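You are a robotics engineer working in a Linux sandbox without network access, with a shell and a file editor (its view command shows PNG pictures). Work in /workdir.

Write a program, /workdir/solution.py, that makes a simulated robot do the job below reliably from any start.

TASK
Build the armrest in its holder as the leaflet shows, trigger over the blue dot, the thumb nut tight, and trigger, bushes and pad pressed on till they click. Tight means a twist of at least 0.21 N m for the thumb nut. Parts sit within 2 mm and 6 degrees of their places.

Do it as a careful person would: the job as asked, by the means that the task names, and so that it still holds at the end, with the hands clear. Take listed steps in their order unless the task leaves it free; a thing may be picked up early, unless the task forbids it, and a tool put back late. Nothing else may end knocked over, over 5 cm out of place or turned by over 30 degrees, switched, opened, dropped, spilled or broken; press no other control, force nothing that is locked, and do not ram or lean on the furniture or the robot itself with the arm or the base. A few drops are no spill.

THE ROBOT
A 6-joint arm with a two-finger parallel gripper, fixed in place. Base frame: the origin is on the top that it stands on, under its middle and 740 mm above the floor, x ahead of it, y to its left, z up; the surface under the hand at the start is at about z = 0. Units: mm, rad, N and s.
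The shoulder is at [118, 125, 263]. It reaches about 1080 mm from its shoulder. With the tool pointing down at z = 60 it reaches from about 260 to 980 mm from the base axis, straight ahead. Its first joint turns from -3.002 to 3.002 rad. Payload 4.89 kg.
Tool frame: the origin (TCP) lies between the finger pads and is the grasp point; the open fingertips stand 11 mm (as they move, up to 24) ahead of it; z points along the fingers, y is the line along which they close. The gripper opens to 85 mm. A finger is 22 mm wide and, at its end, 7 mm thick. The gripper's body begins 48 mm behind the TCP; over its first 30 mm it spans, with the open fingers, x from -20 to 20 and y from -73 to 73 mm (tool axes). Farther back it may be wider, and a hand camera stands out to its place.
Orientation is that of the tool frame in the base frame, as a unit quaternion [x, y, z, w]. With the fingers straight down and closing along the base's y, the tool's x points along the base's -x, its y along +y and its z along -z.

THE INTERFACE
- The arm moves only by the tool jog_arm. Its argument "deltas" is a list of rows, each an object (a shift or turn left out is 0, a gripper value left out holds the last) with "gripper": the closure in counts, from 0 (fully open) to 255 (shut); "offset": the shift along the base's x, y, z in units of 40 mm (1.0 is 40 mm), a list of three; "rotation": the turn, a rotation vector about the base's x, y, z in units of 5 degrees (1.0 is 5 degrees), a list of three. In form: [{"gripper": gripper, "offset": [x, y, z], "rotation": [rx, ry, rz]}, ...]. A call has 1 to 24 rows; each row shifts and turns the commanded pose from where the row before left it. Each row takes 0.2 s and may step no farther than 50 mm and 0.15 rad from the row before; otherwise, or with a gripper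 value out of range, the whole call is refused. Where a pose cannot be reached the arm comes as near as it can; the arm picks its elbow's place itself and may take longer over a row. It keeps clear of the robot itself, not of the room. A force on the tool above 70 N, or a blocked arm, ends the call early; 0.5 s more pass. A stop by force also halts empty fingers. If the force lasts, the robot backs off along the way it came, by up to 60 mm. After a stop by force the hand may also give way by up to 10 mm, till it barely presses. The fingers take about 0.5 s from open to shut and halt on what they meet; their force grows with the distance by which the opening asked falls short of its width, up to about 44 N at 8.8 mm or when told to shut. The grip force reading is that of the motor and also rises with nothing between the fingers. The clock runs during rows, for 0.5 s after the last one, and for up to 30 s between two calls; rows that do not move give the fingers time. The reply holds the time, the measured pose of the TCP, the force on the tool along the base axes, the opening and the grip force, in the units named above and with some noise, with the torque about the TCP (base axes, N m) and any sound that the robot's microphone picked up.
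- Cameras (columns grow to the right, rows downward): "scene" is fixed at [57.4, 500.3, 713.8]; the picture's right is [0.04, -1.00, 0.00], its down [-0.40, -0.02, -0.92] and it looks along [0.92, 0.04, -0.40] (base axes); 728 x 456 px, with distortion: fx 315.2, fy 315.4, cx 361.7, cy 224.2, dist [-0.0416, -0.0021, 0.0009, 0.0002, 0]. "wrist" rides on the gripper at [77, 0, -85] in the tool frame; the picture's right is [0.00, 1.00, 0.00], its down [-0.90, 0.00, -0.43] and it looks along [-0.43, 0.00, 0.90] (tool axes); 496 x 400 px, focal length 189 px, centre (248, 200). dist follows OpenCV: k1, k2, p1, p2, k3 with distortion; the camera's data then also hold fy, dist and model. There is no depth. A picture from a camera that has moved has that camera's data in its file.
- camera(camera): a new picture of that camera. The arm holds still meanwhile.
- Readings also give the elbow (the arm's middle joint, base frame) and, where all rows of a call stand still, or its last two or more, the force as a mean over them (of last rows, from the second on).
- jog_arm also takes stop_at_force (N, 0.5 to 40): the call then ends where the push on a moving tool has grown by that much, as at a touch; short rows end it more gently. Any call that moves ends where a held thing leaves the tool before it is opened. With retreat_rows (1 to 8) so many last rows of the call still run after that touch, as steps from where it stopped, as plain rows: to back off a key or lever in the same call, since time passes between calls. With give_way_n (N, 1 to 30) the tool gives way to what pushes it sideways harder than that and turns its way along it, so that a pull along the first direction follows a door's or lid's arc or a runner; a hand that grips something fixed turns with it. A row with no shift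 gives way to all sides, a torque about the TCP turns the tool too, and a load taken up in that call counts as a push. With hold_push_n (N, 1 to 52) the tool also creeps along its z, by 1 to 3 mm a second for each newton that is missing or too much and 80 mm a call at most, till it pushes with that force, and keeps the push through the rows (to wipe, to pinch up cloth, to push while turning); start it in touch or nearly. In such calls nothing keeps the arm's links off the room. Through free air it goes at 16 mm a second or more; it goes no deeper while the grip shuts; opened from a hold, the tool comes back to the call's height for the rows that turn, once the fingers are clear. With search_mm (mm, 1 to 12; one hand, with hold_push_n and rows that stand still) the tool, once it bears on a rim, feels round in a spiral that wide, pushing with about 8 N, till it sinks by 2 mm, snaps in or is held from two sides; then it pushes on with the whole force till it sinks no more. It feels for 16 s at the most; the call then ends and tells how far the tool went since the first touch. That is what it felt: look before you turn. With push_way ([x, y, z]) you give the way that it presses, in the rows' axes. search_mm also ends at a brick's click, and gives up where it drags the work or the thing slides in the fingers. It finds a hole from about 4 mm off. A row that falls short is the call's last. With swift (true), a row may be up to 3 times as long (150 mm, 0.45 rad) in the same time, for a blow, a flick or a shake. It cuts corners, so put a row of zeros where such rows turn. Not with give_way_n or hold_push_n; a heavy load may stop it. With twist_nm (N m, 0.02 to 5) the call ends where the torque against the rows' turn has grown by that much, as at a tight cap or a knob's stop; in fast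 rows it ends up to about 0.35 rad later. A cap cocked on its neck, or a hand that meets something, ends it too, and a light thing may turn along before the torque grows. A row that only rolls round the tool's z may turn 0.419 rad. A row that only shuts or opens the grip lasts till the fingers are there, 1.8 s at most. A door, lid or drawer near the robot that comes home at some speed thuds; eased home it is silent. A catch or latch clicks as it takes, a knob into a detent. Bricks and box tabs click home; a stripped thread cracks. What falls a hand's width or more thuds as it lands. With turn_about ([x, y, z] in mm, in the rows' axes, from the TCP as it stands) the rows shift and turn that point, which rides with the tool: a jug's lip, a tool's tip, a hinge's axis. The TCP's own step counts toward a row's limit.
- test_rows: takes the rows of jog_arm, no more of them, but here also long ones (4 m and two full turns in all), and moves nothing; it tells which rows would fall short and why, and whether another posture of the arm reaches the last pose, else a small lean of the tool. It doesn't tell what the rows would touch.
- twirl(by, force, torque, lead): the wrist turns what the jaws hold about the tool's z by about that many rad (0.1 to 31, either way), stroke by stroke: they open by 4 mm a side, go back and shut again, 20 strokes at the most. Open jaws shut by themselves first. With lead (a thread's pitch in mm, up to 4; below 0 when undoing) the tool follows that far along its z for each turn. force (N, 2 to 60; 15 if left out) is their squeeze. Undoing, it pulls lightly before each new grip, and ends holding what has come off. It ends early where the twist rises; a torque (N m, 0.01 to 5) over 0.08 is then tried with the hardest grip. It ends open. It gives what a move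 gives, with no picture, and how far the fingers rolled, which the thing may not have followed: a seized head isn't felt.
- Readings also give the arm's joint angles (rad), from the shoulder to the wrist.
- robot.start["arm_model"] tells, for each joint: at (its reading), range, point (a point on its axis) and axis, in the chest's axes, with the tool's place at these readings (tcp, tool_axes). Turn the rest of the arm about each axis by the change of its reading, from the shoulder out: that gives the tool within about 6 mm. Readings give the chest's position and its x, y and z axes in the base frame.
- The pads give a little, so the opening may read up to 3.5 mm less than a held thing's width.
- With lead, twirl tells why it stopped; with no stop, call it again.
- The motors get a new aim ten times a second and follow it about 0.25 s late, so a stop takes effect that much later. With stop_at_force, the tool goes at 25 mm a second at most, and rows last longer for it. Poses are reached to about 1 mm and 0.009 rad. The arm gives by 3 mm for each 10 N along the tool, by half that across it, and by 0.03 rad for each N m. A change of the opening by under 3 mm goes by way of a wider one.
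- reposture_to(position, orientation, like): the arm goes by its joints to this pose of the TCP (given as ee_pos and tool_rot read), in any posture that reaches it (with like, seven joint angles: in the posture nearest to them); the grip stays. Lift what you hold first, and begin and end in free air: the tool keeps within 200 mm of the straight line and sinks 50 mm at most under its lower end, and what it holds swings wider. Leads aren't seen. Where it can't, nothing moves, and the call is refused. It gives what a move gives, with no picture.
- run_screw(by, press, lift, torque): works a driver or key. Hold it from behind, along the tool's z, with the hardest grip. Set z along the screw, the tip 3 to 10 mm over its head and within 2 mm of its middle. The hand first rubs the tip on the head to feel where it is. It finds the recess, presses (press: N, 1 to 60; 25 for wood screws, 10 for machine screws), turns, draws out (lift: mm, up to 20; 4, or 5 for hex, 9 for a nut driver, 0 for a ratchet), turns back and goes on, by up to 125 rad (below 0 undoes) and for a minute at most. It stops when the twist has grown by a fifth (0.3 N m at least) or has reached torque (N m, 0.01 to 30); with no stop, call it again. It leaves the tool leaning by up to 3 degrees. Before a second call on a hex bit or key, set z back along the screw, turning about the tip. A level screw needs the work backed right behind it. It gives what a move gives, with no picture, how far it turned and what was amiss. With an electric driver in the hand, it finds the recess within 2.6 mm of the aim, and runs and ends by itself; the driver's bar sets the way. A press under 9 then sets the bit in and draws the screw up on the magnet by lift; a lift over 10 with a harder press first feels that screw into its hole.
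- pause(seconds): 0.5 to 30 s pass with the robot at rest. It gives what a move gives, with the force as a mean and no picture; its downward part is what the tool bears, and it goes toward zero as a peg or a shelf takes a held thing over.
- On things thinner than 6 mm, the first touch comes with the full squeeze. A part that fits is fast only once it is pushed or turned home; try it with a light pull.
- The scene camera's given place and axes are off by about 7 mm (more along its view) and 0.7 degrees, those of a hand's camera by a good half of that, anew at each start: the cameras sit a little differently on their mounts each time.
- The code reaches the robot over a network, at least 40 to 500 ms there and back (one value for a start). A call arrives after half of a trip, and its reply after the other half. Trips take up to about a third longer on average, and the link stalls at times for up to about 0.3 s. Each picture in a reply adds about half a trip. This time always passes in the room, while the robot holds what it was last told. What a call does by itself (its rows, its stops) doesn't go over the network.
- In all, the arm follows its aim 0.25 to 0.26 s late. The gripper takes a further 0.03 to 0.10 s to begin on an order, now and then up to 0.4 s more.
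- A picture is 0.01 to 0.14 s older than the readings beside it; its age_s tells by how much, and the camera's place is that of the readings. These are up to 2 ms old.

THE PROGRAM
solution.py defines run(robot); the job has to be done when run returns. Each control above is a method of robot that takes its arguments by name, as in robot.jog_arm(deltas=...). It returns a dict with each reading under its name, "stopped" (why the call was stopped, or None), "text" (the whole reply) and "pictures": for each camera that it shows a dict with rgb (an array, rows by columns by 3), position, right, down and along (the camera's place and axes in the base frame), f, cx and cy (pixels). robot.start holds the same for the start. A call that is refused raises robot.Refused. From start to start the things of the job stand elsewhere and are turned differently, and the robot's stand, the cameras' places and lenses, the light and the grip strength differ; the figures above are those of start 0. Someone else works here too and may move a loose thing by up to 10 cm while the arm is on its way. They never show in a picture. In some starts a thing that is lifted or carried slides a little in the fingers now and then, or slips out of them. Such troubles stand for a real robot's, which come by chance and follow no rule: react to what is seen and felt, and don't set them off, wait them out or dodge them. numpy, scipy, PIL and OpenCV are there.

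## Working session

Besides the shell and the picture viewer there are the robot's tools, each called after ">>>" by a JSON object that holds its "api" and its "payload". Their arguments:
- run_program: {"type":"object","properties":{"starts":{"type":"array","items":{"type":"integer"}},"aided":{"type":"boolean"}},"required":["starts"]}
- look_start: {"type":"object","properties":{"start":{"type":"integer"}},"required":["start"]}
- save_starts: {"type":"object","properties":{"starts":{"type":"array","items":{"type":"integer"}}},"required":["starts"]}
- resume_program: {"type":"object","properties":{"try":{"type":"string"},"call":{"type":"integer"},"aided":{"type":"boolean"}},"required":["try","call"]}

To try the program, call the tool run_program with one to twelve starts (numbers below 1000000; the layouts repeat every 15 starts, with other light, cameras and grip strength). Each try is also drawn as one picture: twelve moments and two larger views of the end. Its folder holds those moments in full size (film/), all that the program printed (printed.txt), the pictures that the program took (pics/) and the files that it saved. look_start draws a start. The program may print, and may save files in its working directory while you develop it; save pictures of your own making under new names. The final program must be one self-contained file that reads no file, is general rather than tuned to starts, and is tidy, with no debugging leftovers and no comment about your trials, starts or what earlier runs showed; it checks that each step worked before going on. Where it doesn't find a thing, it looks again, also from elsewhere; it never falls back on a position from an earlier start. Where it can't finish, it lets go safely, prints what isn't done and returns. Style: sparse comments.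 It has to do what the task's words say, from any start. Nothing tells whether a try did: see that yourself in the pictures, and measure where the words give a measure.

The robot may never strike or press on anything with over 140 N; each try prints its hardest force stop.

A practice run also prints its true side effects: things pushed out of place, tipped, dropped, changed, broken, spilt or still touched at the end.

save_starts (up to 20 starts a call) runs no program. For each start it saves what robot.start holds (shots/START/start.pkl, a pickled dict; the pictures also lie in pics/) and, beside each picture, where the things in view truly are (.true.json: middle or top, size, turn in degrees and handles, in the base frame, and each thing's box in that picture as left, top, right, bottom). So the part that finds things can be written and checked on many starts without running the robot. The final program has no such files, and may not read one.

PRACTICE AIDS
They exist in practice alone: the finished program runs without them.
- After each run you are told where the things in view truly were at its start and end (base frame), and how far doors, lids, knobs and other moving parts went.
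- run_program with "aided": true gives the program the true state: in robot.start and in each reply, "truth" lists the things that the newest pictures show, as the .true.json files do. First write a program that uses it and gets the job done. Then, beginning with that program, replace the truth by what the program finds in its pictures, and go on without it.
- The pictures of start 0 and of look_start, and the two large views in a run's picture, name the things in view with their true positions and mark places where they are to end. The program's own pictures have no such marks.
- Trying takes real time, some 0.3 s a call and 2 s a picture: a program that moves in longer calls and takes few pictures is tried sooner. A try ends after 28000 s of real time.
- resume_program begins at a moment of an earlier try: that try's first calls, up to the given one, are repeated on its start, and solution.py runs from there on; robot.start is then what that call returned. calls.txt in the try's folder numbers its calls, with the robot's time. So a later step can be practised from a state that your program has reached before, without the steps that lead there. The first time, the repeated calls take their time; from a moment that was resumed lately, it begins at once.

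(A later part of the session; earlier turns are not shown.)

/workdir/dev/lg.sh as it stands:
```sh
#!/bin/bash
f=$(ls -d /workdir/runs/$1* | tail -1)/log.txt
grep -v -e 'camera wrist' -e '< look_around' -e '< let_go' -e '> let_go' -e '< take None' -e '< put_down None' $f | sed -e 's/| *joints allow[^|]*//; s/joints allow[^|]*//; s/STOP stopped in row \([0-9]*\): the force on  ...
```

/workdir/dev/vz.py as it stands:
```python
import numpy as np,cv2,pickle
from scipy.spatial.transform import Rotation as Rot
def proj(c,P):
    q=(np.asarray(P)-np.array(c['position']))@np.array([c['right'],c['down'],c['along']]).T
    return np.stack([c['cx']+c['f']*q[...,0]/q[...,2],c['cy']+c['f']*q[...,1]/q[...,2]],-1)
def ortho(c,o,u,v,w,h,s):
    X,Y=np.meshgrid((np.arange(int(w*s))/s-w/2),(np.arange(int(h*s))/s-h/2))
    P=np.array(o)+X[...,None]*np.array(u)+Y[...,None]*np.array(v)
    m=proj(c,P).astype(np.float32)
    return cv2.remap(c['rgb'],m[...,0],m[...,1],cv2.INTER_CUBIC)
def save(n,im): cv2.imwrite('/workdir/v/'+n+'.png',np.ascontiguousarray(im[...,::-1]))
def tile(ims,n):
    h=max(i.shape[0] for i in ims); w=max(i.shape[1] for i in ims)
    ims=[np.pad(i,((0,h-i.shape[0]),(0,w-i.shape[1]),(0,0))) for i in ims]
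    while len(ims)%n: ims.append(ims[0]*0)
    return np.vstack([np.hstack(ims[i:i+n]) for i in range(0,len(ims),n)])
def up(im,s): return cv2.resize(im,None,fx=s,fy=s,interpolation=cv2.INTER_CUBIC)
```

```bash
cd /workdir; cat dev/harness.py dev/run1.py dev/rp.py dev/sh2.py; dev/lg.sh 029_start48 | head -120
```

```text
# ======== dev harness
import pickle as _pk, time as _tm, os as _os, re as _re, traceback as _tb, io as _io
_KINDS={k.name:k for k in PARTS+[HOLDER,PARTS_BOARD,SLEEVE_BOARD,LEAFLET,TIN,CARTON,STAND]}
_LOG=[None]
def log(*a):
    if _LOG[0] is None: _LOG[0]=open('log.txt','a')
    with np.printoptions(precision=2,suppress=True,linewidth=200): print(*a,file=_LOG[0],flush=True)
_CAP=2700
class TimeUp(BaseException): pass
class Logged:
    def __init__(s,robot,n=0):
        s._r=robot; s.start=robot.start; s.Refused=robot.Refused; s.n=n; s.truth=robot.start.get('truth')
    def __getattr__(s,name):
        f=getattr(s._r,name)
        def call(**k):
            o=f(**k); s.n+=1
            if (o.get('clock') or 0)>_CAP: raise TimeUp()
            if o.get('truth'): s.truth=o['truth']
            if name=='camera': log(f'#{s.n} camera',k['camera']); return o
            d=k.get('deltas'); a={x:(np.round(v,2).tolist() if not isinstance(v,str) else v) for x,v in k.items() if x!='deltas'}
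            ds='' if d is None else f"{len(d)}r d={np.round(40*np.sum([r.get('offset',[0,0,0]) for r in d],0),1).tolist()} g{d[-1].get('gripper')}"
            extra=' | '.join(l for l in o['text'].split('\n') if l.strip() and l!=o.get('stopped') and not _re.match(r'\s*(clock|joints allow|stopped in|ee_pos|tool_rot|ft_force|torque|width|grasp_force|joint angles|elbow|chest|truth)',l))
            log(f"#{s.n} {name if name!='jog_arm' else ''} {ds} {a or ''} -> t{o.get('clock')} p{o.get('ee_pos')} F{o.get('ft_force')} w{o.get('width')} gf{o.get('grasp_force')} {'STOP '+str(o['stopped'])[:70] if o.get('stopped') else ''} | {extra[:400]}")
            return o
        return call
class _P(_pk.Pickler):
    def persistent_id(s,o):
        if isinstance(o,Kind): return 'K'+o.name
        if isinstance(o,Shape):
            for k in _KINDS.values():
                if k.shape is o: return 'S'+k.name
        if isinstance(o,Logged): return 'R'
    def reducer_override(s,o):
        if type(o).__name__ in globals() and type(o) is globals()[type(o).__name__] and hasattr(o,'__dict__') and not isinstance(o,type) and type(o).__module__==Thing.__module__:
            return (dict,([('__cls__',type(o).__name__)],),None,None,iter(o.__dict__.items()))
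        return NotImplemented
def _revive(o,memo):
    if id(o) in memo: return memo[id(o)]
    if isinstance(o,dict) and '__cls__' in o:
        r=object.__new__(globals()[o['__cls__']]); memo[id(o)]=r
        for k,v in o.items():
            if k!='__cls__': setattr(r,k,_revive(v,memo))
        if isinstance(r,Thing): r.grips_tried=[]
        return r
    if isinstance(o,list):
        r=[]; memo[id(o)]=r; r+=[_revive(v,memo) for v in o]; return r
    if isinstance(o,tuple): return tuple(_revive(v,memo) for v in o)
    if isinstance(o,dict): return {k:_revive(v,memo) for k,v in o.items()}
    return o
def dump(o,name):
    with open(name,'wb') as f: _P(f).dump(o)
def undump(name,robot=None):
    class U(_pk.Unpickler):
        def persistent_load(s,i): return robot if i=='R' else _KINDS[i[1:]] if i[0]=='K' else _KINDS[i[1:]].shape
    raw=U(open(name,'rb')).load()
    return _revive(raw,{})
def checkpoint(w,tag):
    n=w.arm.robot.n; r=w.arm.reply; w.arm.reply={k:v for k,v in r.items() if k!='pictures'}
    dump(w,f'ck_{n}.pkl'); log(f'==== checkpoint {tag} after call {n}  cpu {_tm.process_time():.0f}')
def restore(path,robot):
    n=int(_re.search(r'ck_(\d+)',path).group(1)); L=Logged(robot,n); w=undump(path,L)
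    if 'ee_pos' in robot.start: w.arm.note(robot.start)
    return w
def pp(T):
    return f"{np.round(T[:3,3],2).tolist()} up{np.round(np.degrees(T[:2,2]),1).tolist()}{'+' if T[2,2]>0 else '-'} yaw{np.degrees(np.arctan2(T[1,0],T[0,0])):.1f}"
def overlay(things,views,name,others=(),scale=3,half=70):
    ims=[]
    for v in views:
        c=v.project(things[0].middle); r=int(max(half/2,things[0].shape.radius*v.f/norm(v.eye-things[0].middle)*1.2+8)); sc=400/(2*r)
        M=np.array([[sc,0,200-sc*c[0]],[0,sc,200-sc*c[1]]]); im=cv2.warpAffine(v.rgb,M,(400,400),flags=cv2.INTER_CUBIC)
        for t in things:
            _,P,_o=edge_points(t,v,others)
            for p in (v.project(P) if len(P) else []): cv2.circle(im,tuple(np.round((p*sc+M[:,2])*8).astype(int)),6,(255,0,0) if t is things[0] else (255,255,0),-1,cv2.LINE_AA,3)
        ims.append(im)
    cv2.imwrite(name+'.png',np.hstack(ims)[...,::-1])

_RESUME=None
def _desc(a):
    if isinstance(a,Thing): return f'<{a.kind.name} {pp(a.pose)}>'
    if isinstance(a,Kind): return a.name
    if isinstance(a,Seat): return f'seat({a.kind.name},{a.x})'
    if isinstance(a,Plan):
        g=a.grip; s=a.start@g.pose; e=a.goal@g.pose
        ln=lambda T: round(np.degrees(np.arccos(np.clip(-T[2,2],-1,1))))
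        return f'Plan(c{a.cost:.1f} w{g.width} pt{g.point.tolist()} tcp{np.round(g.pose[:3,3],1).tolist()} lean{ln(s)}/{ln(e)} open{a.opening}/{a.release} goal{pp(a.goal)})'
    if isinstance(a,np.ndarray): return pp(a) if a.shape==(4,4) else str(np.round(a,1).tolist()) if a.size<7 else f'arr{a.shape}'
    if isinstance(a,(list,tuple)): return f'[{len(a)}]' if len(a)>3 or any(isinstance(x,View) for x in a) else '['+','.join(_desc(x) for x in a)+']'
    if isinstance(a,(float,np.floating)): return f'{a:.2f}'
    if isinstance(a,(int,bool,str,np.bool_)) or a is None: return str(a)
    return type(a).__name__
_DEPTH=[0]
def _trace(owner,name,after=None,quiet=False):
    f=getattr(owner,name) if not isinstance(owner,dict) else owner[name]
    def g(*a,**k):
        args=a[1:] if not isinstance(owner,dict) else a
        if not quiet: log('  '*_DEPTH[0]+f'> {name}',' '.join(_desc(x) for x in args))
        _DEPTH[0]+=1; t0=_tm.process_time()
        try: r=f(*a,**k)
        except Setback as e:
            _DEPTH[0]-=1; log('  '*_DEPTH[0]+f'! {name} SETBACK {e}'); raise
        except Exception as e:
            _DEPTH[0]-=1
            if not getattr(e,'seen',0): e.seen=1; log('!! BUG',_tb.format_exc()); print('BUG',name,repr(e)[:100])
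            raise
        _DEPTH[0]-=1
        x=after(r,*a) if after else ''
        log('  '*_DEPTH[0]+f'< {name}',_desc(r),x or '',f'cpu{_tm.process_time()-t0:.0f}')
        return r
    if isinstance(owner,dict): owner[name]=g
    else: setattr(owner,name,g)
def _n(w): return '%03d'%w.arm.robot.n
def _a_recog(r,w,t,views,*a):
    overlay([t],views,f'o{_n(w)}_recog',w.room.things); return _desc(t)+f' support {edge_support(t,views,w.room.things):.2f}'
def _a_load(r,w):
    t,h=w.load; overlay([t],[r],f'o{_n(w)}_load',w.room.things); return f'held {pp(h)} nominal {pp(inverse(w.plan.grip.pose))} support {edge_support(t,[r],w.room.things):.2f}'
def _a_sits(r,w,t,seat,*a):
    overlay([t],_LAST[0],f'o{_n(w)}_sits',w.room.things); return _desc(t)+' off'+str(np.round(t.middle-apply(w.place_of(seat),t.shape.middle),1).tolist())+f' support {edge_support(t,_LAST[0],w.room.things):.2f}'
_LAST=[None]
def _a_around(r,*a): _LAST[0]=r
def _a_survey(r,w):
    log('walls',w.room.walls,'lens',w.lens.correction[:3,3])
    for t in w.room.things: log('   ',_desc(t))
def _a_step(r,w,seat):
    print(f'{seat.kind.name}@{w.arm.reply["clock"]:.0f}',end=' ')
for _nm in 'push study take put_down set_aside clear_way seek insert feel_in press_home tighten try_step recover clear_site let_go lose undone comes_free turn_back'.split():
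    if hasattr(Job,_nm): _trace(Job,_nm)
_trace(Job,'recognise',_a_recog,True); _trace(Job,'check_load',_a_load,True); _trace(Job,'sits',_a_sits); _trace(Job,'survey',_a_survey)
_trace(Job,'look_around',_a_around,True); _trace(Job,'plan_build',None,True); _trace(Job,'height',None,True)
_trace(Job,'follow',lambda r,w,b,*a:_desc(b),True); _trace(Job,'find_dot',lambda r,w,*a:f'{w.dot_seen} '+_desc(w.room.one(HOLDER)),True)
_trace(globals(),'plan_aside',None,True)
_do=Job.do_step
def _do_step(w,seat):
    w.arm.rest(1); p,w.plan=w.plan,None; todo=w.to_do; w.to_do=[LEAFLET_STEPS.index(s) for s in todo]; la=w.lost_at; w.lost_at={}
    gs,w.goes=w.goes,None; dn=w.done; w.done=[(t,LEAFLET_STEPS.index(s)) for t,s in dn]
    checkpoint(w,seat.kind.name); w.to_do=todo; w.plan=p; w.lost_at=la; w.goes=gs; w.done=dn
    _do(w,seat); _a_step(None,w,seat)
Job.do_step=_do_step
_run=run
def run(robot):
    try:
        if _RESUME:
            w=restore(_RESUME,robot); w.to_do=[LEAFLET_STEPS[i] for i in w.to_do]; w.goes=collections.Counter(); w.disturbed=False
            w.done=[(t,LEAFLET_STEPS[i]) for t,i in getattr(w,'done',[])]
            Job.survey=lambda s:None; fd=Job.find_dot; Job.find_dot=lambda s,v: v and fd(s,v)
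            Job.__new__=staticmethod(lambda c,*a:w); Job.__init__=lambda s,r:None
            _run(w.robot)
        else: _run(Logged(robot))
    except TimeUp: print('TIME UP')
    except Exception:
        log(_tb.format_exc()); print(_tb.format_exc()[-600:])
    print('cpu',round(_tm.process_time()))
# helpers to replay logged looks
import sys,glob,json,re,os; sys.path.insert(0,'/workdir'); sys.path.insert(0,'/workdir/dev')
import solution as S
from solution import *
from vz import save,tile,up,ortho
S.log=lambda *a:None
def loadview(f,lens,width=85.4):
    j=json.load(open(f[:-4]+'.json')); j['rgb']=cv2.imread(f)[...,::-1].copy(); return View(j,lens,width)
class Run:
    def __init__(s,prefix):
        s.d=sorted(glob.glob('/workdir/runs/'+prefix+'*'))[-1]+'/'; s.lines=open(s.d+'log.txt').read().split('\n')
        fs=sorted(glob.glob(s.d+'pics/*_wrist.png'),key=lambda f:int(f.split('/')[-1].split('_')[0]))
        s.cams=[]; w=85.4
        for i,l in enumerate(s.lines):
            m=re.search(r' w([\d.]+) gf',l)
            if m: w=float(m.group(1))
            m=re.match(r'#(\d+) camera',l)
            if m: s.cams.append((i,int(m.group(1)),w))
        s.files=fs[len(fs)-len(s.cams):]
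        s.cks=sorted(int(re.search(r'ck_(\d+)',f).group(1)) for f in glob.glob(s.d+'ck_*.pkl'))
    def state(s,call=0):
        c=[k for k in s.cks if k<=call] or s.cks[:1]
        return undump(s.d+f'ck_{c[-1]}.pkl')
    def views_before(s,line,n,lens):
        idx=[k for k,c in enumerate(s.cams) if c[0]<line][-n:]
        return [loadview(s.files[k],lens,s.cams[k][2]) for k in idx]
    def events(s,pat):
        call=0
        for i,l in enumerate(s.lines):
            m=re.match(r'#(\d+)',l)
            if m: call=int(m.group(1))
            if re.search(pat,l): yield i,call,l
def parse_pose(l):
    m=re.search(r'(\[[^\]]*\]) up(\[[^\]]*\])([+-]) yaw([-\d.]+)',l)
    p=eval(m.group(1)); u=np.radians(eval(m.group(2))); z=np.r_[u,(1 if m.group(3)=='+' else -1)*np.sqrt(max(0,1-u@u))]
    a=np.radians(float(m.group(4))); h=np.array([np.cos(a),np.sin(a),0])
    x=unit(h-Z*(h@z)/z[2]) if abs(z[2])>1e-3 else h
    return pose(p,np.column_stack([x,np.cross(z,x),z]))
import sys,glob,cv2,numpy as np
sys.path.insert(0,'/workdir/dev')
from vz import *
ims=[]
for a in sys.argv[1:]:
    r,n=a.split(':'); d=sorted(glob.glob('/workdir/runs/'+r+'*'))[-1]
    for f in sorted(glob.glob(f'{d}/{n}*.png')):
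        im=cv2.imread(f)[...,::-1]; ims+=[im[:,i:i+400] for i in range(0,im.shape[1],400)] if im.shape[1]%400==0 else [im]
save('a',tile(ims,4 if ims[0].shape[1]==400 else 3))
> survey 
#1 1r d=[0,0,0] g0 -> t1.0 p[452.6,-87.9,358.9] F[0.4,0,0.2] w85.1 
#2 6r d=[159.7,184.2,41.1] g0 -> t2.9 p[611.9,95.6,399.9] F[0.8,-1,-0.3] w85.1 
#4 8r d=[-252.4,-37.2,108.2] g0 -> t5.7 p[360,58.2,507.4] F[-0.6,-0.5,-0.2] w85.1 
#6 11r d=[308.7,162.6,-7.4] g0 -> t8.7 p[668.8,222,500.2] F[-0.2,-0.4,0.3] w85.1 
#8 9r d=[123.2,176.7,-15.2] g0 -> t11.5 p[791.2,397.9,487] F[-0.9,0.3,-0.5] w85.1 
#10 18r d=[-152.9,-645.2,36.2] g0 -> t15.9 p[640.4,-248,522.6] F[0.3,0.5,-0.3] w85.1 
#12 17r d=[347.2,424.6,-352.6] g0 -> t21.5 p[989,178.1,166.2] F[0.1,-0.2,0.5] w85.1 
#14 8r d=[-248.3,202.4,42] g0 -> t24.7 p[740.5,378.6,210.7] F[1,-0.2,0] w85.1 
#16 6r d=[93.7,-201.7,-40.7] g0 -> t27.5 p[831,177.7,169.6] F[0.4,0.1,0.9] w85.1 
#18 9r d=[-74.3,-16,11.9] g0 -> t30.1 p[757,163,183.2] F[0.4,-0.3,0.7] w85.1 
#20 14r d=[-220.9,-334.2,24.8] g0 -> t33.8 p[535.3,-172.7,207.1] F[-0.6,0.4,0.4] w85.1 
#22 6r d=[-127.3,-183.7,-21.9] g0 -> t35.8 p[410.2,-356.4,185.7] F[0.5,0,0.3] w85.1 
#24 18r d=[2.3,194.4,7.3] g0 -> t40.2 p[411.6,-160.4,193.3] F[0.5,0.3,-0.2] w85.1 
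#26 6r d=[79.7,218.5,-0.3] g0 -> t43.0 p[490.5,56.6,194.6] F[0.6,-0.2,-0.6] w85.1 
#28 14r d=[457.1,60.9,-1.6] g0 -> t46.7 p[949.2,117.1,191.9] F[-0.4,0.2,1.2] w85.1 
#30 13r d=[-419.5,4.4,-73.4] g0 -> t80.3 p[529.1,122.7,119.4] F[0.1,-0.3,0] w85.1 
#32 12r d=[-25.2,43.3,-16.5] g0 -> t83.5 p[503.6,165.7,101.6] F[-0.3,0.3,0.2] w85.1 
#34 24r d=[4.3,-46.2,14.5] g0 -> t89.2 p[507.9,119.3,115.5] F[0.7,0.5,0.1] w85.1 
#36 9r d=[0.4,37.3,-6.8] g0 -> t91.8 p[508.9,157.1,109] F[-0.2,-0.2,0.4] w85.1 
#38 6r d=[76.6,-119.8,-31.5] g0 -> t96.1 p[584.7,38.9,75.9] F[-0.3,-0.3,0.7] w85.1 
#40 12r d=[-32.8,-16.7,-14] g0 -> t99.3 p[552.4,20.8,63.1] F[0.4,-0.1,0.4] w85.1 
< recognise True <swivel plate [586.08,56.93,-0.2] yaw39.4> support 0.79 cpu1
#42 10r d=[-4.9,223.8,3.6] g0 -> t104.1 p[549.7,243.7,64.9] F[-0.1,-0.6,-0.6] w85.1 
#44 20r d=[54,15.9,1.8] g0 -> t109.1 p[601.8,260,68.2] F[-0.1,0.4,-0.1] w85.1 
< recognise True <trigger [573.37,260.44,-0.3] yaw97.7> support 0.81 cpu1
#46 8r d=[-81.1,-147,-14.6] g0 -> t112.3 p[519.7,113.9,55.1] F[0.6,0.6,-0.4] w85.1 
#48 20r d=[-58.9,-0.8,-1.5] g0 -> t117.2 p[460.1,113.7,52.6] F[-0.5,0,-0.9] w85.1 
< recognise True <ball plunger [491.11,96.44,7.7] yaw40.3> support 0.76 cpu1
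#50 4r d=[74.5,-7.6,42.3] g0 -> t119.9 p[534.7,104.8,93.2] F[0,0.8,-0.1] w85.1 
#52 13r d=[8.8,-10.2,2.6] g0 -> t123.4 p[545.2,94.9,98] F[0.8,0.7,0] w85.1 
< recognise True <ball plunger [546.58,100.45,7.7] yaw-19.5> support 0.56 cpu1
walls [[ -0.72 -0.7 -0. 1141.01]
[ 0.72 0.7 0. 232.67]
[ -0.7 0.72 0. 823.28]] lens [ 4.05 -1.68 5.58]
<parts board [448.53,-141.7,0] yaw-140.2>
<sleeve board [833.62,234.87,0] yaw-123.9>
<leaflet [750.88,-196.53,0] yaw-136.0>
<carton [1116.59,157.54,0] yaw-130.7>
<grease tin [495.21,-466.69,0] yaw39.8>
<arm pad [708.53,329.67,8.25] up[-3.4,3.8]+ yaw170.4>
<sleeve [939.08,218.32,12] yaw-113.6>
<holder [530.11,121.27,0] yaw45.0>
<swivel plate [586.08,56.93,-0.2] yaw39.4>
<column [768.93,138.8,12] yaw151.1>
<glide ring [328.13,-138.35,23.8] yaw39.1>
<pad bush [213.21,-124.88,2.6] up[-1,0.1]+ yaw27.7>
<pad bush [394.99,-268.21,13.71] up[-3.2,-1]+ yaw57.3>
<thumb nut [562.91,-143.84,13.63] up[-1.2,0.4]+ yaw32.2>
<trigger [573.37,260.44,-0.3] yaw97.7>
<ball plunger [491.11,96.44,7.7] yaw40.3>
<ball plunger [546.58,100.45,7.7] yaw-19.5>
<washer [514.13,-80.49,25.59] up[7,-3.7]+ yaw35.7>
< survey [4] cpu57
< find_dot None True <holder [530.11,121.27,0] yaw45.0>
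#54 1r d=[0,0,0] g0 -> t125.4 p[545.2,94.8,97.9] F[-0.2,0.3,0.5] w85.1 
==== checkpoint column after call 54 cpu 58
> try_step seat(column,0)
> clear_site 
> set_aside <ball plunger [546.58,100.45,7.7] yaw-19.5>
> study <ball plunger [546.58,100.45,7.7] yaw-19.5>
#55 2r d=[8.1,16.5,-5.7] g0 -> t126.5 p[552.6,112.2,91.3] F[0.3,0,-0.4] w85.1 
#57 13r d=[-15.1,34.9,-14.7] g0 -> t130.1 p[538,146.6,76] F[-0.9,0,-0.2] w85.1 
< recognise True <ball plunger [546.74,100.69,8.4] up[0,-0.7]+ yaw-24.0> support 0.72 cpu1
< study [2] cpu1
< plan_aside Plan(c3.6 w12 pt[0,0,8] tcp[7.5,0,28.6] lean1/0 open30.0/30.0 goal[457.61,396.13,0.2] yaw20.0) 
> take <ball plunger [546.74,100.69,8.4] up[0,-0.7]+ yaw-24.0> Plan(c3.6 w12 pt[0,0,8] tcp[7.5,0,28.6] lean1/0 open30.0/30.0 goal[457.61,396.13,0.2] yaw20.0) [2]
#59 24r d=[12,-46.6,-3.5] g0 -> t137.1 p[550.6,99.7,73.7] F[-1.2,-0.1,-1.4] w85.1 
#60 3r d=[2.2,-6,-0.5] g0 -> t138.3 p[553,93.8,72.5] F[0.5,-0.4,-0.5] w85.1 
#61 1r d=[0,0,0] g164 -> t139.5 p[553,93.8,72.4] F[0.8,0.2,-0.4] w30.1 
#63 2r d=[-0.8,0.3,-5.4] g164 -> t140.8 p[552.2,93.8,67.2] F[0.1,-0.1,-1.4] w30.1 
#64 6r d=[0,0.6,-28.2] g164 {'saf': 6} -> t142.6 p[551.8,94.5,39] F[0.3,0.5,-0.5] w30.1 
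#65 2r d=[0.4,0,-2] g164 -> t143.6 p[551.8,94.4,36.9] F[0.2,-0.8,0.1] w30.1 
#66 1r d=[0.2,0,0.1] g164 -> t144.4 p[552.5,94.1,36.9] F[-0.4,-0.5,-0.1] w30.1 
#67 1r d=[-0.1,0.1,0.1] g164 -> t145.2 p[551.8,95.4,37] F[-0.6,-0.1,-0.1] w30.1 
#68 1r d=[0,0,0] g255 -> t146.2 p[551.8,95.4,37] F[-0.4,-0.3,0.5] w12.0 gf39.9 
#69 2r d=[0,0,0] g255 -> t147.2 p[551.8,95.4,37] F[-0.4,-0.6,0] w12.0 gf39.4 
> comes_free 25.00
#70 4r d=[0,0,25] g255 {'saf': 20} -> t148.9 p[552.1,94.2,62.7] F[0.4,-0.4,0.3] w12.0 gf39.7 
< comes_free True 
> put_down [457.61,396.13,0.2] yaw20.0
#71 15r d=[-88.4,303.4,-8.9] g255 -> t152.8 p[463.7,399.1,53] F[0.3,-0.6,-0.6] w12.0 gf39.0 
< check_load View held [6.5,0,28.53] up[0.1,0]- yaw180.0 nominal [7.5,0,28.6] up[0,0]- yaw180.0 support 0.59
#73 2r d=[0,-1.5,-12.2] g255 -> t154.1 p[463.4,396.5,40.7] F[-0.6,0,0.2] w12.0 gf39.6 
#74 5r d=[0,0,-15] g255 {'saf': 4} -> t155.9 p[462.8,397.2,29] F[-0.2,0.2,1.4] w12.0 gf39.5 STOPF5| 
#75 1r d=[0,0,0] g164 -> t156.9 p[462.8,397.2,28.9] F[0.6,0.7,0.3] w30.1 
#76 3r d=[0,0,35] g164 -> t158.1 p[463.4,396.7,63.7] F[0.3,0,-0.8] w30.1 
< set_aside True cpu2
> set_aside <ball plunger [491.11,96.44,7.7] yaw40.3>
> study <ball plunger [491.11,96.44,7.7] yaw40.3>
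#77 1r d=[0,0,0] g0 -> t159.4 p[463.3,396.6,63.8] F[0.1,-1.1,0.1] w85.3 
#78 10r d=[57.7,-283.7,-11.3] g0 -> t162.2 p[521.7,112.3,53.7] F[-0.3,-0.9,-0.2] w85.3 
#80 20r d=[-60.6,0.6,-1.3] g0 -> t167.1 p[460.2,113.8,51.1] F[0.1,0.9,-0.3] w85.3 
< recognise True <ball plunger [490.75,96.34,8.74] up[0.5,-0.8]+ yaw38.7> support 0.78 cpu1
< study [2] cpu1
< plan_aside Plan(c0.9 w12 pt[0,0,8] tcp[-4,0,28.6] lean1/0 open30.0/30.0 goal[480.63,544.35,0.2] yaw40.0) 
> take <ball plunger [490.75,96.34,8.74] up[0.5,-0.8]+ yaw38.7> Plan(c0.9 w12 pt[0,0,8] tcp[-4,0,28.6] lean1/0 open30.0/30.0 goal[480.63,544.35,0.2] yaw40.0) [2]
#82 18r d=[27.7,-21.3,21.3] g0 -> t172.6 p[488.2,92.6,72.4] F[-0.1,0.1,0.2] w85.3 
#83 1r d=[0,0,0] g164 -> t173.8 p[488.4,92.4,72.4] F[-0.1,-0.6,-0.3] w29.9 
#85 2r d=[-0.6,0.2,-5] g164 -> t175.0 p[487.4,92.7,67.7] F[0.2,-0.9,-1.2] w29.9 
#86 6r d=[0.2,0.4,-28.3] g164 {'saf': 6} -> t176.8 p[487.5,92.7,38.2] F[-0.7,0.4,0] w29.9 
#87 2r d=[0.1,0.4,-0.8] g164 -> t177.8 p[487.6,92.7,38.5] F[-0.1,-0.7,-0.3] w29.9 
#88 1r d=[0,0.2,-0.5] g164 -> t178.7 p[487.9,93.4,37.4] F[-0.2,0.2,0.4] w29.9 
#89 1r d=[-0.1,-0.1,0] g164 -> t179.5 p[487.9,93.4,37.4] F[0.5,-1.1,-0.4] w29.9 
#90 1r d=[0,0,0] g255 -> t180.5 p[488.1,93.7,38.6] F[0.3,-0.1,-0.4] w12.0 gf39.6 
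#91 2r d=[0,0,0] g255 -> t181.5 p[488.1,93.6,38.6] F[-0.3,0.5,-0.2] w12.0 gf39.6 
> comes_free 25.00
#92 4r d=[0,0,25] g255 {'saf': 20} -> t183.2 p[488,93,63.6] F[0.4,-0.7,-0.1] w12.0 gf39.9 
< comes_free True 
> put_down [480.63,544.35,0.2] yaw40.0
#93 17r d=[-10.1,448.3,-9.7] g255 -> t187.2 p[479.7,543.2,53.7] F[-0.7,-0.4,-0.8] w12.0 gf39.9 
< check_load View held [-3.22,0.01,28.75] up[-0.2,0]- yaw180.0 nominal [-4,0,28.6] up[0,0]- yaw180.0 support 0.49
#95 2r d=[-1.7,-1.7,-12.6] g255 -> t188.6 p[477.6,540,41.1] F[-0.5,0.2,-0.6] w12.0 gf39.5 
#96 5r d=[0,0,-15] g255 {'saf': 4} -> t190.3 p[475.8,540.4,30.6] F[0.3,0.8,0.8] w12.0 gf40.3 STOPF5| 
#97 1r d=[0,0,0] g164 -> t191.3 p[475.8,540.4,30.6] F[0.1,0,-0.4] w30.3 
#98 3r d=[-0.2,-0.2,35] g164 -> t192.5 p[475.3,539.5,66.3] F[-0.3,-0.3,0.6] w30.3 
< set_aside True cpu2
< plan_aside Plan(c7.4 w44 pt[0,0,3.5] tcp[12.6,0,25.4] lean30/30 open62.0/62.0 goal[457.61,396.13,0.3] yaw40.0) 
< plan_aside Plan(c0.8 w44 pt[0,0,3.5] tcp[0,0,22.7] lean0/0 open62.0/62.0 goal[328.79,270.41,0.3] yaw40.0) 
> set_aside <swivel plate [586.07,56.41,0.29] yaw39.4>
```

```bash
cd /workdir; dev/lg.sh 029_start48 170 | sed -n '121,400p' | grep -v '^#.*g0 -> ' | head -150
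```

```text
> study <swivel plate [586.07,56.41,0.29] yaw39.4>
< recognise True <swivel plate [585.94,56.69,-0.2] yaw39.4> support 0.78 cpu1
< study [2] cpu1
< plan_aside Plan(c1.0 w44 pt[0,0,3.5] tcp[0,0,22.7] lean0/0 open62.0/62.0 goal[328.79,270.41,0.3] yaw40.0) 
> take <swivel plate [585.94,56.69,-0.2] yaw39.4> Plan(c1.0 w44 pt[0,0,3.5] tcp[0,0,22.7] lean0/0 open62.0/62.0 goal[328.79,270.41,0.3] yaw40.0) [2]
#105 1r d=[0,0,0] g70 -> t208.3 p[585.4,55.6,57.4] F[0.2,0.2,-0.3] w62.2 
#107 2r d=[0.5,0.3,-4.5] g70 -> t209.5 p[585.4,55.8,52.9] F[-1.1,0.5,0.4] w62.2 
#108 6r d=[0.5,0.1,-28] g70 {'saf': 6} -> t211.3 p[586.5,56.2,24.7] F[1,0.7,-0.3] w62.2 
#109 2r d=[-0.6,-0.3,-1.8] g70 -> t212.3 p[585.8,56.4,23.6] F[-0.6,-0.2,0.1] w62.2 
#110 1r d=[0.1,-0.2,-0.4] g70 -> t213.2 p[585.8,56.3,23.5] F[-0.8,-0.7,0.3] w62.2 
#111 1r d=[0,-0.1,-0.2] g70 -> t214.0 p[585.6,56.3,22.6] F[0,0.4,0] w62.2 
#112 1r d=[0,0,0] g255 -> t215.5 p[585.6,56.3,22.7] F[-1,0.2,1.3] w44.0 gf40.3 
#113 2r d=[0,0,0] g255 -> t216.7 p[585.6,56.3,22.7] F[0.3,0.3,0.2] w44.0 gf40.1 
> comes_free 25.00
#114 4r d=[0,0,25] g255 {'saf': 20} -> t218.3 p[585.5,56.2,48.4] F[-0.2,0.2,-1.2] w44.0 gf39.4 
< comes_free True 
> put_down [328.79,270.41,0.3] yaw40.0
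#115 15r d=[-256.8,213.5,-0.5] g255 -> t222.1 p[328.8,267.9,49.2] F[0.9,-0.3,-1.3] w44.0 gf39.6 
< check_load View held [-0.1,0.02,22.56] up[0,0]- yaw-179.7 nominal [0,0,22.74] up[0,0]- yaw180.0 support 0.76
#117 2r d=[-0.1,1.7,-14.2] g255 -> t223.3 p[328.6,268.9,34.5] F[0.5,-0.6,-1.6] w44.0 gf39.9 
#118 5r d=[0,0,-15] g255 {'saf': 4} -> t225.1 p[329.6,270.8,22.6] F[0.3,0.3,0.6] w44.0 gf40.0 STOPF5| 
#119 1r d=[0,0,0] g70 -> t226.1 p[329.6,270.8,22.5] F[-0.1,0.5,0.3] w62.1 
#120 3r d=[0,-0.1,35] g70 -> t227.3 p[329.1,270.7,57.6] F[-0.2,-0.5,0.4] w62.1 
< set_aside True cpu2
< plan_aside Plan(c1.7 w24 pt[0,0,39] tcp[0,0,59.3] lean0/0 open42.0/42.0 goal[628.86,521.33,0.2] yaw40.0) 
< plan_aside Plan(c0.4 w24 pt[0,0,39] tcp[0,0,59.3] lean0/0 open42.0/42.0 goal[628.86,521.33,0.2] yaw40.0) 
< plan_aside Plan(c2.5 w24 pt[0,0,1.25] tcp[0,0,24.3] lean0/0 open42.0/42.0 goal[478.56,374.66,0.3] yaw20.0) 
< plan_aside Plan(c2.5 w24 pt[0,0,1.25] tcp[0,0,24.3] lean0/0 open42.0/42.0 goal[236.18,-364.9,0.3] yaw-80.0) 
< plan_aside Plan(c0.3 w56 pt[0,0,14] tcp[0,0,24.6] lean5/0 open74.0/74.0 goal[564.44,458.47,0.5] yaw40.0) 
< plan_aside Plan(c0.3 w56 pt[0,0,14] tcp[0,0,24.6] lean5/0 open74.0/74.0 goal[693.27,584.19,0.5] yaw40.0) 
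< plan_aside Plan(c1.2 w44 pt[25,0,80] tcp[25,0,91.7] lean0/0 open62.0/62.0 goal[319.39,-414.7,0.5] yaw80.0) 
< plan_aside Plan(c1.2 w44 pt[25,0,80] tcp[25,0,91.7] lean0/0 open62.0/62.0 goal[319.39,-414.7,0.5] yaw80.0) 
< clear_site None cpu7
> study <column [768.93,138.8,12] yaw151.1>
< recognise True <column [769.91,139.15,12] yaw152.5> support 0.69 cpu1
< study [2] cpu1
< plan_build Plan(c0.3 w21 pt[0,0,105] tcp[0,0,113.9] lean0/0 open39.0/39.0 goal[530.11,121.27,8] yaw45.0) 
> take <column [769.91,139.15,12] yaw152.5> Plan(c0.3 w21 pt[0,0,105] tcp[0,0,113.9] lean0/0 open39.0/39.0 goal[530.11,121.27,8] yaw45.0) [2]
#127 1r d=[0,0,0] g138 -> t241.2 p[770.7,138.9,160.4] F[-0.6,-0.8,0.5] w39.4 
#129 2r d=[-0.9,-0.6,-4.4] g138 -> t242.5 p[769.3,138.8,156.3] F[0.4,-0.3,0.6] w39.4 
#130 6r d=[0.5,-0.4,-28.3] g138 {'saf': 6} -> t244.3 p[770.1,137.8,127.5] F[-0.1,-0.4,0.1] w39.4 
#131 2r d=[-0.3,0.6,-1.5] g138 -> t245.3 p[770,137.6,126.3] F[0.7,-0.1,-0.3] w39.4 
#132 1r d=[-0.1,0.4,-0.1] g138 -> t246.1 p[769.6,139,126.5] F[0.3,-0.2,-0.6] w39.4 
#133 1r d=[0.1,-0.2,-0.2] g138 -> t246.9 p[769.6,138.9,126.4] F[-0.8,-0.2,-0.1] w39.4 
#134 1r d=[0,0,0] g255 -> t248.0 p[769.4,138.9,126.5] F[-0.3,-0.4,0.3] w21.3 gf39.7 
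#135 2r d=[0,0,0] g255 -> t249.0 p[769.5,138.9,126.5] F[0.2,0,0.6] w21.3 gf40.3 
> comes_free 25.00
#136 4r d=[0,0,25] g255 {'saf': 20} -> t250.6 p[769,139,150.7] F[0.3,-0.5,-1.5] w20.5 gf39.4 
< comes_free True 
> insert seat(column,0)
#137 10r d=[-239.3,-18.8,28.7] g255 -> t253.8 p[529.1,120.2,179.9] F[0,-0.5,0.1] w0.0 gf30.2 STOP stopped in row 10: the held thing left the tool; the commanded pose is
> lose <column [530.15,121.22,65.52] up[-0.3,0]+ yaw45.1> [529.8,121.2,125.5]
< lose None 
! insert SETBACK the column slipped out of the fingers
! try_step SETBACK the column slipped out of the fingers
> recover 
< recover None 
> try_step seat(column,0)
> seek column
#138 2r d=[0,0,45.2] g255 -> t254.6 p[529.1,120.2,180.4] F[1,-0.2,0.5] w0.0 gf30.4 STOP stopped in row 1: the held thing left the tool; the commanded pose is 
! seek SETBACK the arm was stopped on its way: stopped in row 1: the held thing left the tool; the commanded pose is now the measured one
! try_step SETBACK the arm was stopped on its way: stopped in row 1: the held thing left the tool; the commanded pose is now the measured one
> recover 
< recover None 
> try_step seat(column,0)
> seek column
#139 2r d=[0,0,44.7] g255 -> t255.6 p[528.6,120.3,225.1] F[0.3,-0.1,0.1] w0.0 gf30.9 
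< recognise False <column [540.68,123.27,29.19] yaw41.5> support 0.32 cpu3
< recognise False <column [540.8,123.88,28.7] yaw44.2> support 0.48 cpu6
< recognise False <column [542.16,122.64,31.61] yaw-140.2> support 0.33 cpu3
! seek SETBACK the column is not to be found
! try_step SETBACK the column is not to be found
> recover 
< recover None 
> try_step seat(column,0)
> seek column
< recognise False <column [541.82,123.62,29.18] yaw-137.0> support 0.33 cpu4
< recognise False <column [540.98,123.78,28.65] yaw-135.8> support 0.46 cpu6
< recognise False <column [541.13,122.73,30.26] yaw-136.5> support 0.37 cpu5
! seek SETBACK the column is not to be found
! try_step SETBACK the column is not to be found
> recover 
< recover None 
> try_step seat(column,0)
> seek column
< recognise False <column [541.23,123.27,29.43] yaw-133.8> support 0.32 cpu3
< recognise False <column [541.1,123.9,28.59] yaw44.8> support 0.48 cpu5
< recognise False <column [522.82,153.97,36.12] up[7.9,-15.8]+ yaw41.7> support 0.19 cpu2
! seek SETBACK the column is not to be found
! try_step SETBACK the column is not to be found
> recover 
< recover None 
> try_step seat(column,0)
> seek column
< recognise False <column [540.31,123.16,29.44] yaw-139.4> support 0.30 cpu4
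< recognise False <column [540.95,123.72,28.9] yaw44.4> support 0.47 cpu5
< recognise False <column [541.12,122.66,30.62] yaw-136.4> support 0.35 cpu4
! seek SETBACK the column is not to be found
! try_step SETBACK the column is not to be found
> recover 
< recover None 
> recover 
< recover None 
```

```bash
cd /workdir; ls runs/029_start48 runs/029_start48/film | head -80; python3 dev/sh2.py $(ls runs/029_start48/o*recog.png | tail -5 | head -3 | sed 's/.*\/\(o[0-9]*\).*/029_start48:\1/')
```

```text
runs/029_start48:
calls.txt
ck_54.pkl
film
film.png
log.txt
o041_recog.png
o045_recog.png
o049_recog.png
o053_recog.png
o058_recog.png
o072_load.png
o081_recog.png
o094_load.png
o103_recog.png
o116_load.png
o125_recog.png
o150_recog.png
o167_recog.png
o199_recog.png
o210_recog.png
o227_recog.png
o259_recog.png
o270_recog.png
o287_recog.png
o319_recog.png
o330_recog.png
o347_recog.png
o379_recog.png
pics
printed.txt
solution.py

runs/029_start48/film:
00_0s.png
01_27s.png
02_80s.png
03_112s.png
04_144s.png
05_183s.png
06_246s.png
07_312s.png
08_390s.png
09_491s.png
10_615s.png
11_749s.png
```

View /workdir/v/a.png

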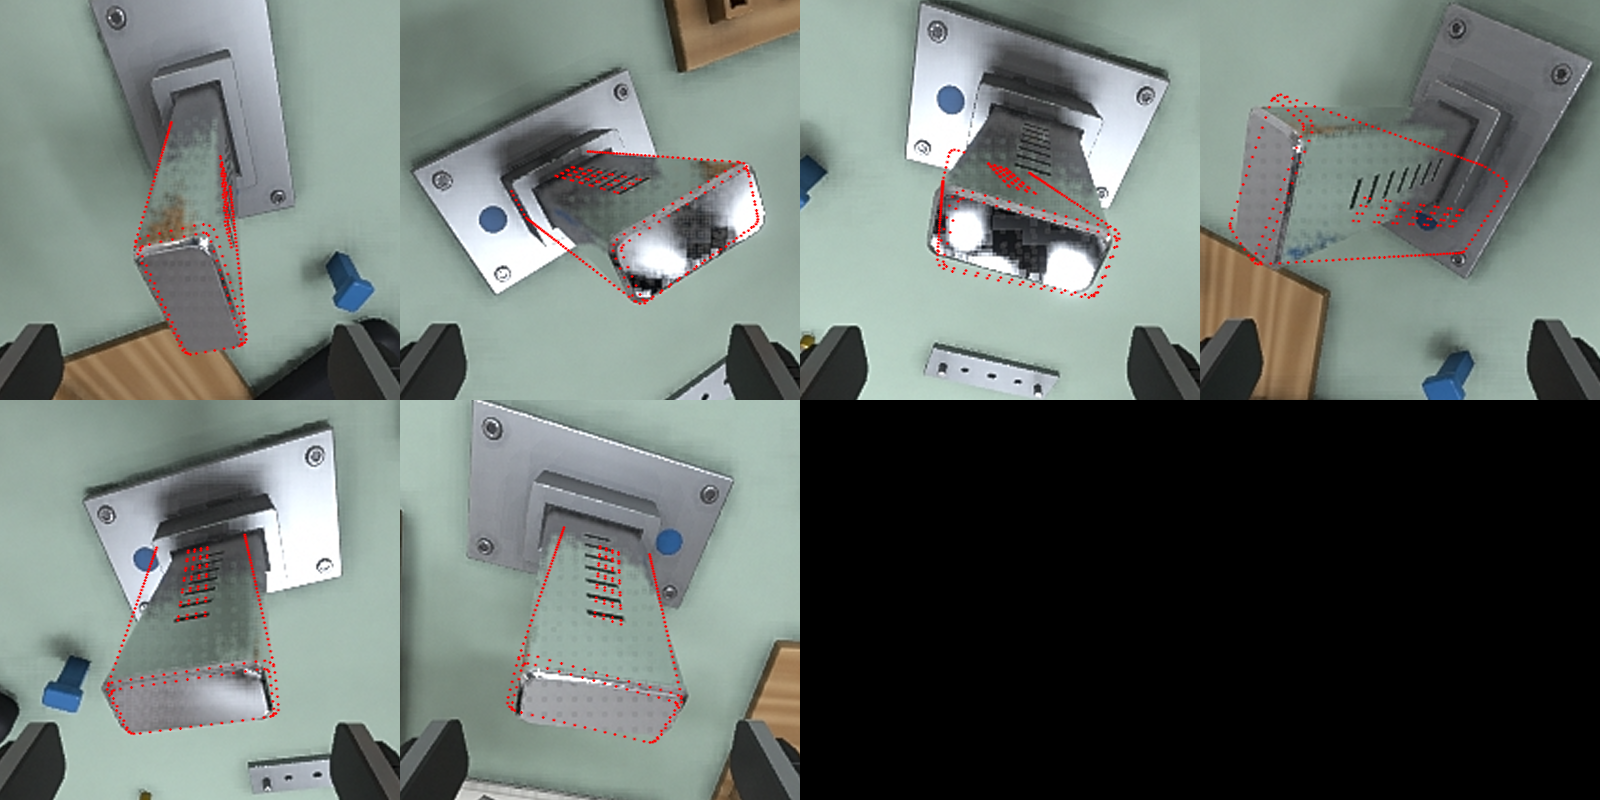

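```bash
cd /workdir; cat src/d_vision.py
```

```text
# ---------------------------------------------------------------- pictures and edge fitting

COLOURS = ["table", "wood", "brass", "orange", "blue", "black", "dark", "steel", "white"]


class Lens:
    """What has been learnt about the hand camera: its true place on the mount, and its colours."""

    def __init__(self):
        self.correction = np.eye(4)
        self.table_tint = None


def relative_tints(rgb, free, lens):
    """Greenness, warmth and brightness of each pixel on a log scale, less those of the green table."""
    red, green, blue = np.moveaxis(np.log(rgb + 4), -1, 0)
    tints = np.stack([green - (red + blue) / 2, red - blue, (red + green + blue) / 3], -1)
    some = tints[::2, ::2][free[::2, ::2]]
    some = some[(some[:, 0] > 0.075) & (np.abs(some[:, 1]) < 0.3) & (some[:, 2] > 4.2)]
    tint = lens.table_tint
    if tint is None:
        counts, greens, warms = np.histogram2d(some[:, 0], some[:, 1], (20, 30), [(0.07, 0.27), (-0.3, 0.3)])
        i, j = np.unravel_index(ndimage.gaussian_filter(counts, 1).argmax(), counts.shape)
        tint = np.array([greens[i] + 0.005, warms[j] + 0.01, 5.1])
    alike = some[(np.abs(some[:, :2] - tint[:2]) < [0.03, 0.07]).all(1)]
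    if len(alike) > 1500:
        tint = lens.table_tint = np.append(np.median(alike[:, :2], 0), np.percentile(alike[:, 2], 65))
    return (tints - tint).astype(np.float32)


def colours_of(tints):
    """Each pixel's index in COLOURS."""
    green, warm, bright = np.moveaxis(tints, -1, 0)
    yellow = green - 0.2 * warm
    tests = {"blue": (warm < -0.3) & (bright > -1.6), "black": bright < -1.6,
             "brass": (warm > 0.15) & (green > 0.02) & (yellow > -0.085), "orange": (warm > 0.6) & (yellow < -0.225),
             "wood": warm > 0.24, "dark": (bright < -0.75) & (green < -0.04), "table": green > -0.04,
             "white": (bright > 0.1) & (warm > 0.035), "steel": True}
    return np.select(list(tests.values()), [COLOURS.index(name) for name in tests]).astype(np.uint8)


def is_table(tints):
    green, warm, bright = np.moveaxis(tints, -1, 0)
    return (np.abs(green) < 0.04) & (np.abs(warm) < 0.11) & (bright > -0.7) & (bright < 0.45)


class View:
    def __init__(self, picture, lens, width):
        self.rgb, self.f, self.lens = picture["rgb"], picture["f"], lens
        self.centre = np.array([picture["cx"], picture["cy"]]) - 0.5
        self.size = np.array(self.rgb.shape[1::-1])
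        axes = np.column_stack([picture["right"], picture["down"], picture["along"]])
        self.stated = pose(picture["position"], Rotation.from_matrix(axes).as_matrix())
        self.distortion = picture.get("dist")
        self.smooth = cv2.GaussianBlur(self.rgb.astype(np.float32), (0, 0), 0.6)
        self.hand = np.zeros(self.rgb.shape[:2], np.uint8)
        if width is not None:
            self.cover_hand(width)
        tints = relative_tints(self.smooth, self.hand == 0, lens)
        self.colours, self.green = colours_of(tints), is_table(tints)
        self.dim, self.warm = tints[..., 2] < -0.6, tints[..., 1] > 0.4

    @property
    def camera(self):
        return self.stated @ self.lens.correction

    @property
    def eye(self):
        return self.camera[:3, 3]

    @property
    def tool(self):
        return self.stated @ inverse(CAMERA_MOUNT)

    def cover_hand(self, width):
        for corners in hand_outlines(width):
            pixels = np.clip(self.project(apply(self.tool, corners)), -2000, 2000)
            cv2.fillConvexPoly(self.hand, cv2.convexHull(np.round(pixels).astype(np.int32)), 1)
        calibrated = self.lens.correction[:3, 3].any()
        self.hand = cv2.dilate(self.hand, np.ones((5, 5) if calibrated else (21, 21), np.uint8))

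    def project(self, points):
        local = apply(inverse(self.camera), points)
        flat = np.where(local[..., 2:] > 5, local[..., :2] / np.maximum(local[..., 2:], 5), 50.0)
        if self.distortion is not None:
            r2 = np.minimum(np.sum(flat * flat, -1, keepdims=True), 3)
            flat = flat * (1 + self.distortion[0] * r2 + self.distortion[1] * r2 * r2)
        return self.centre + self.f * flat

    def shows(self, pixels, margin=3):
        inside = ((pixels > margin) & (pixels < self.size - 1 - margin)).all(-1)
        at = np.where(inside[..., None], pixels + 0.5, 0).astype(int)
        return inside & (self.hand[at[..., 1], at[..., 0]] == 0)


def sample(image, pixels):
    grid = pixels.reshape(-1, pixels.shape[-2], 2).astype(np.float32)
    values = cv2.remap(image, grid, None, cv2.INTER_LINEAR, borderMode=cv2.BORDER_REPLICATE)
    return values.reshape(pixels.shape[:-1] + image.shape[2:])


def in_front(thing, view, others):
    """Those of the other things that may hide some of this one."""
    eye, ray = view.eye, thing.middle - view.eye
    found = []
    for other in others:
        t = np.clip((other.middle - eye) @ ray / (ray @ ray), 0, 1)
        if other is not thing and norm(eye + t * ray - other.middle) < other.shape.radius + thing.shape.radius:
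            found.append(other)
    return found


def edge_points(thing, view, others):
    """The thing's edge points that the picture should show: index, place and whether on an outline."""
    eye = view.eye
    index, outline = thing.shape.visible_edges(apply(inverse(thing.pose), eye))
    points = apply(thing.pose, thing.shape.points[index])
    seen = view.shows(view.project(points))
    for other in in_front(thing, view, others) if seen.any() else []:
        seen[seen] = ~other.hides(points[seen], eye)
    return index[seen], points[seen], outline[seen]


def find_edges(thing, view, points, index, reach):
    """Looks across each model edge for an edge in the picture: its place, normal and strength."""
    pixels = view.project(points)
    along = unit(view.project(points + 0.5 * thing.shape.tangents[index] @ thing.pose[:3, :3].T) - pixels)
    across = along[:, ::-1] * [1, -1]
    steps = np.arange(-reach - 1, reach + 1.01, 0.5)
    line = pixels[:, None] + steps[:, None] * across[:, None]
    profile = sum(sample(view.smooth, line + k * along[:, None]) for k in (-1, 0, 1)) / 3
    slope = norm(profile[:, 2:] - profile[:, :-2]) / np.sqrt(profile.mean((1, 2)) + 10)[:, None]
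    before, middle, after, steps = slope[:, :-2], slope[:, 1:-1], slope[:, 2:], steps[2:-2]
    merit = np.minimum(middle, 2.5) * np.exp(-0.5 * (steps / (0.6 * reach)) ** 2)
    merit *= (middle >= after) & (middle > before)
    best = np.arange(len(pixels)), merit.argmax(1)
    a, b, c = before[best], middle[best], after[best]
    offset = steps[best[1]] + np.clip(0.25 * (a - c) / np.minimum(a - 2 * b + c, -1e-6), -0.25, 0.25)
    return pixels + offset[:, None] * across, across, np.clip(b / 1.3 - 0.2, 0, 1) * (merit[best] > 0)


class Match:
    """Edges of one thing as found in one picture."""

    def __init__(self, thing, view, others, reach):
        self.thing, self.view = thing, view
        self.index, points, self.outline = edge_points(thing, view, others)
        self.count = len(points)
        if self.count:
            self.pixels, self.normals, self.strength = find_edges(thing, view, points, self.index, reach)
            self.share = thing.shape.weights[self.index]

    def misfit(self):
        """Pixel errors, and their slopes by a move of the thing and by one of the camera."""
        points, camera = apply(self.thing.pose, self.thing.shape.points[self.index]), self.view.camera
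        local = apply(inverse(camera), points)
        errors = np.sum((self.pixels - self.view.project(points)) * self.normals, 1)
        depth = np.maximum(local[:, 2:], 5)
        pull = np.column_stack([self.normals, -np.sum(self.normals * local[:, :2] / depth, 1)]) * self.view.f / depth
        world = pull @ camera[:3, :3].T
        return (errors, np.hstack([world, np.cross(points - self.thing.middle, world)]),
                -np.hstack([pull, np.cross(local, pull)]))


def stiffness(shifts, turns, axes=np.eye(3)):
    """How firmly a fit keeps to its first guess, from spreads in mm and degrees about these axes."""
    K = np.zeros((6, 6))
    K[:3, :3] = axes @ np.diag(1 / np.square(shifts)) @ axes.T
    K[3:, 3:] = axes @ np.diag(1 / np.square(np.array(turns) * DEG)) @ axes.T
    return K


FREE = stiffness([10, 10, 10], [15, 15, 15])
UNTILTED = stiffness([10, 10, 10], [0.01, 0.01, 15])
LEVEL = stiffness([10, 10, 0.01], [0.01, 0.01, 15])
FLOORS = np.array([0, HOLDER_PLATE_TOP, BOARD_TOP, PEG_TOP])


def fit(things, views, reaches, prior=FREE, others=(), lens=None):
    """Moves the things till their edges lie on those of the pictures; given a lens, the camera too."""
    first = [(thing.middle, thing.pose[:3, :3]) for thing in things]
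    size = 6 * len(things) + 6
    for reach in reaches:
        matches = [[Match(thing, view, others, reach) for view in views] for thing in things]
        for _ in range(2):
            H, g = np.zeros((size, size)), np.zeros(size)
            H[-6:, -6:] = stiffness([2, 2, 2], [0.3, 0.3, 0.3]) * (1 if lens else 1e12)
            for i, thing in enumerate(things):
                own = np.r_[6 * i:6 * i + 6]
                both = np.r_[own, size - 6:size]
                H[np.ix_(own, own)] += prior
                g[own] -= prior @ np.r_[thing.middle - first[i][0], turn_of(thing.pose[:3, :3] @ first[i][1].T)]
                for match in (m for m in matches[i] if m.count):
                    errors, by_thing, by_camera = match.misfit()
                    J = np.hstack([by_thing, by_camera])
                    weights = match.strength * match.share / (1 + (errors / (0.25 * reach)) ** 2)
                    H[np.ix_(both, both)] += J.T @ (J * weights[:, None])
                    g[both] += J.T @ (errors * weights)
            step = np.linalg.solve(H, g).reshape(-1, 6)
            for thing, change in zip(things, step):
                thing.pose = shifted(turned(thing.pose, change[3:], thing.middle), change[:3])
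            if lens:
                lens.correction = lens.correction @ pose(step[-1, :3], turn(step[-1, 3:]))


def edge_tally(thing, views, others):
    """How many of the thing's edge points the pictures bear out, and how many they should show."""
    found = total = 0.0
    for match in (Match(thing, view, others, 2.5) for view in views):
        if match.count:
            found += np.sum(match.share * match.strength * np.exp(-0.5 * (match.misfit()[0] / 0.7) ** 2))
            total += match.share.sum()
    return found, total


def edge_support(thing, views, others):
    found, total = edge_tally(thing, views, others)
    return found / (total + 8)


def likeliest(thing, poses, views, others):
    """Gives the thing that one of the poses which accounts for the most edges."""
    surplus = []
    for thing.pose in poses:
        found, total = edge_tally(thing, views, others)
        surplus.append(found - 0.3 * total)
    thing.pose = poses[np.argmax(surplus)]


def laid_flat(kind, T):
    """The nearest pose in which a thing could lie on a level floor, and the height of that floor."""
    twin, rest = max(itertools.product(kind.twins, kind.rests),
                     key=lambda pair: round((T @ pair[0])[2, :3] @ pair[1][2, :3], 6))
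    T = T @ twin
    if kind.symmetry == 0 and abs(rest[2, 2]) < 0.99:
        T = T @ pose(R=turn(Z * (np.arctan2(T[2, 1], T[2, 0]) - np.arctan2(rest[2, 1], rest[2, 0]))))
    T = turned(T, turn_of(turn_between(T[:3, :3] @ rest[2, :3], Z)), apply(T, kind.shape.middle))
    return T, T[2, 3] - rest[2, 3]


def fit_lying(thing, views, reaches, others, doubt=0.04):
    """Fits a loose thing and returns the support. It is taken to lie flat unless a tilt fits clearly better."""
    first, kind = thing.pose, thing.kind
    fit([thing], views, reaches, FREE, others)
    found = [(edge_support(thing, views, others) - doubt, thing.pose)]
    for T in (thing.pose, first):
        thing.pose = laid_flat(kind, T)[0]
        fit([thing], views, reaches[-3:], UNTILTED, others)
        gaps = FLOORS - laid_flat(kind, thing.pose)[1]
        if np.abs(gaps).min() < 3:
            thing.pose = shifted(thing.pose, Z * gaps[np.abs(gaps).argmin()])
            fit([thing], views, reaches[-1:], LEVEL, others)
        found.append((edge_support(thing, views, others), thing.pose))
        if found[-1][0] > max(0.5, found[0][0]):
            break
    support, thing.pose = max(found, key=lambda entry: entry[0])
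    return support
```

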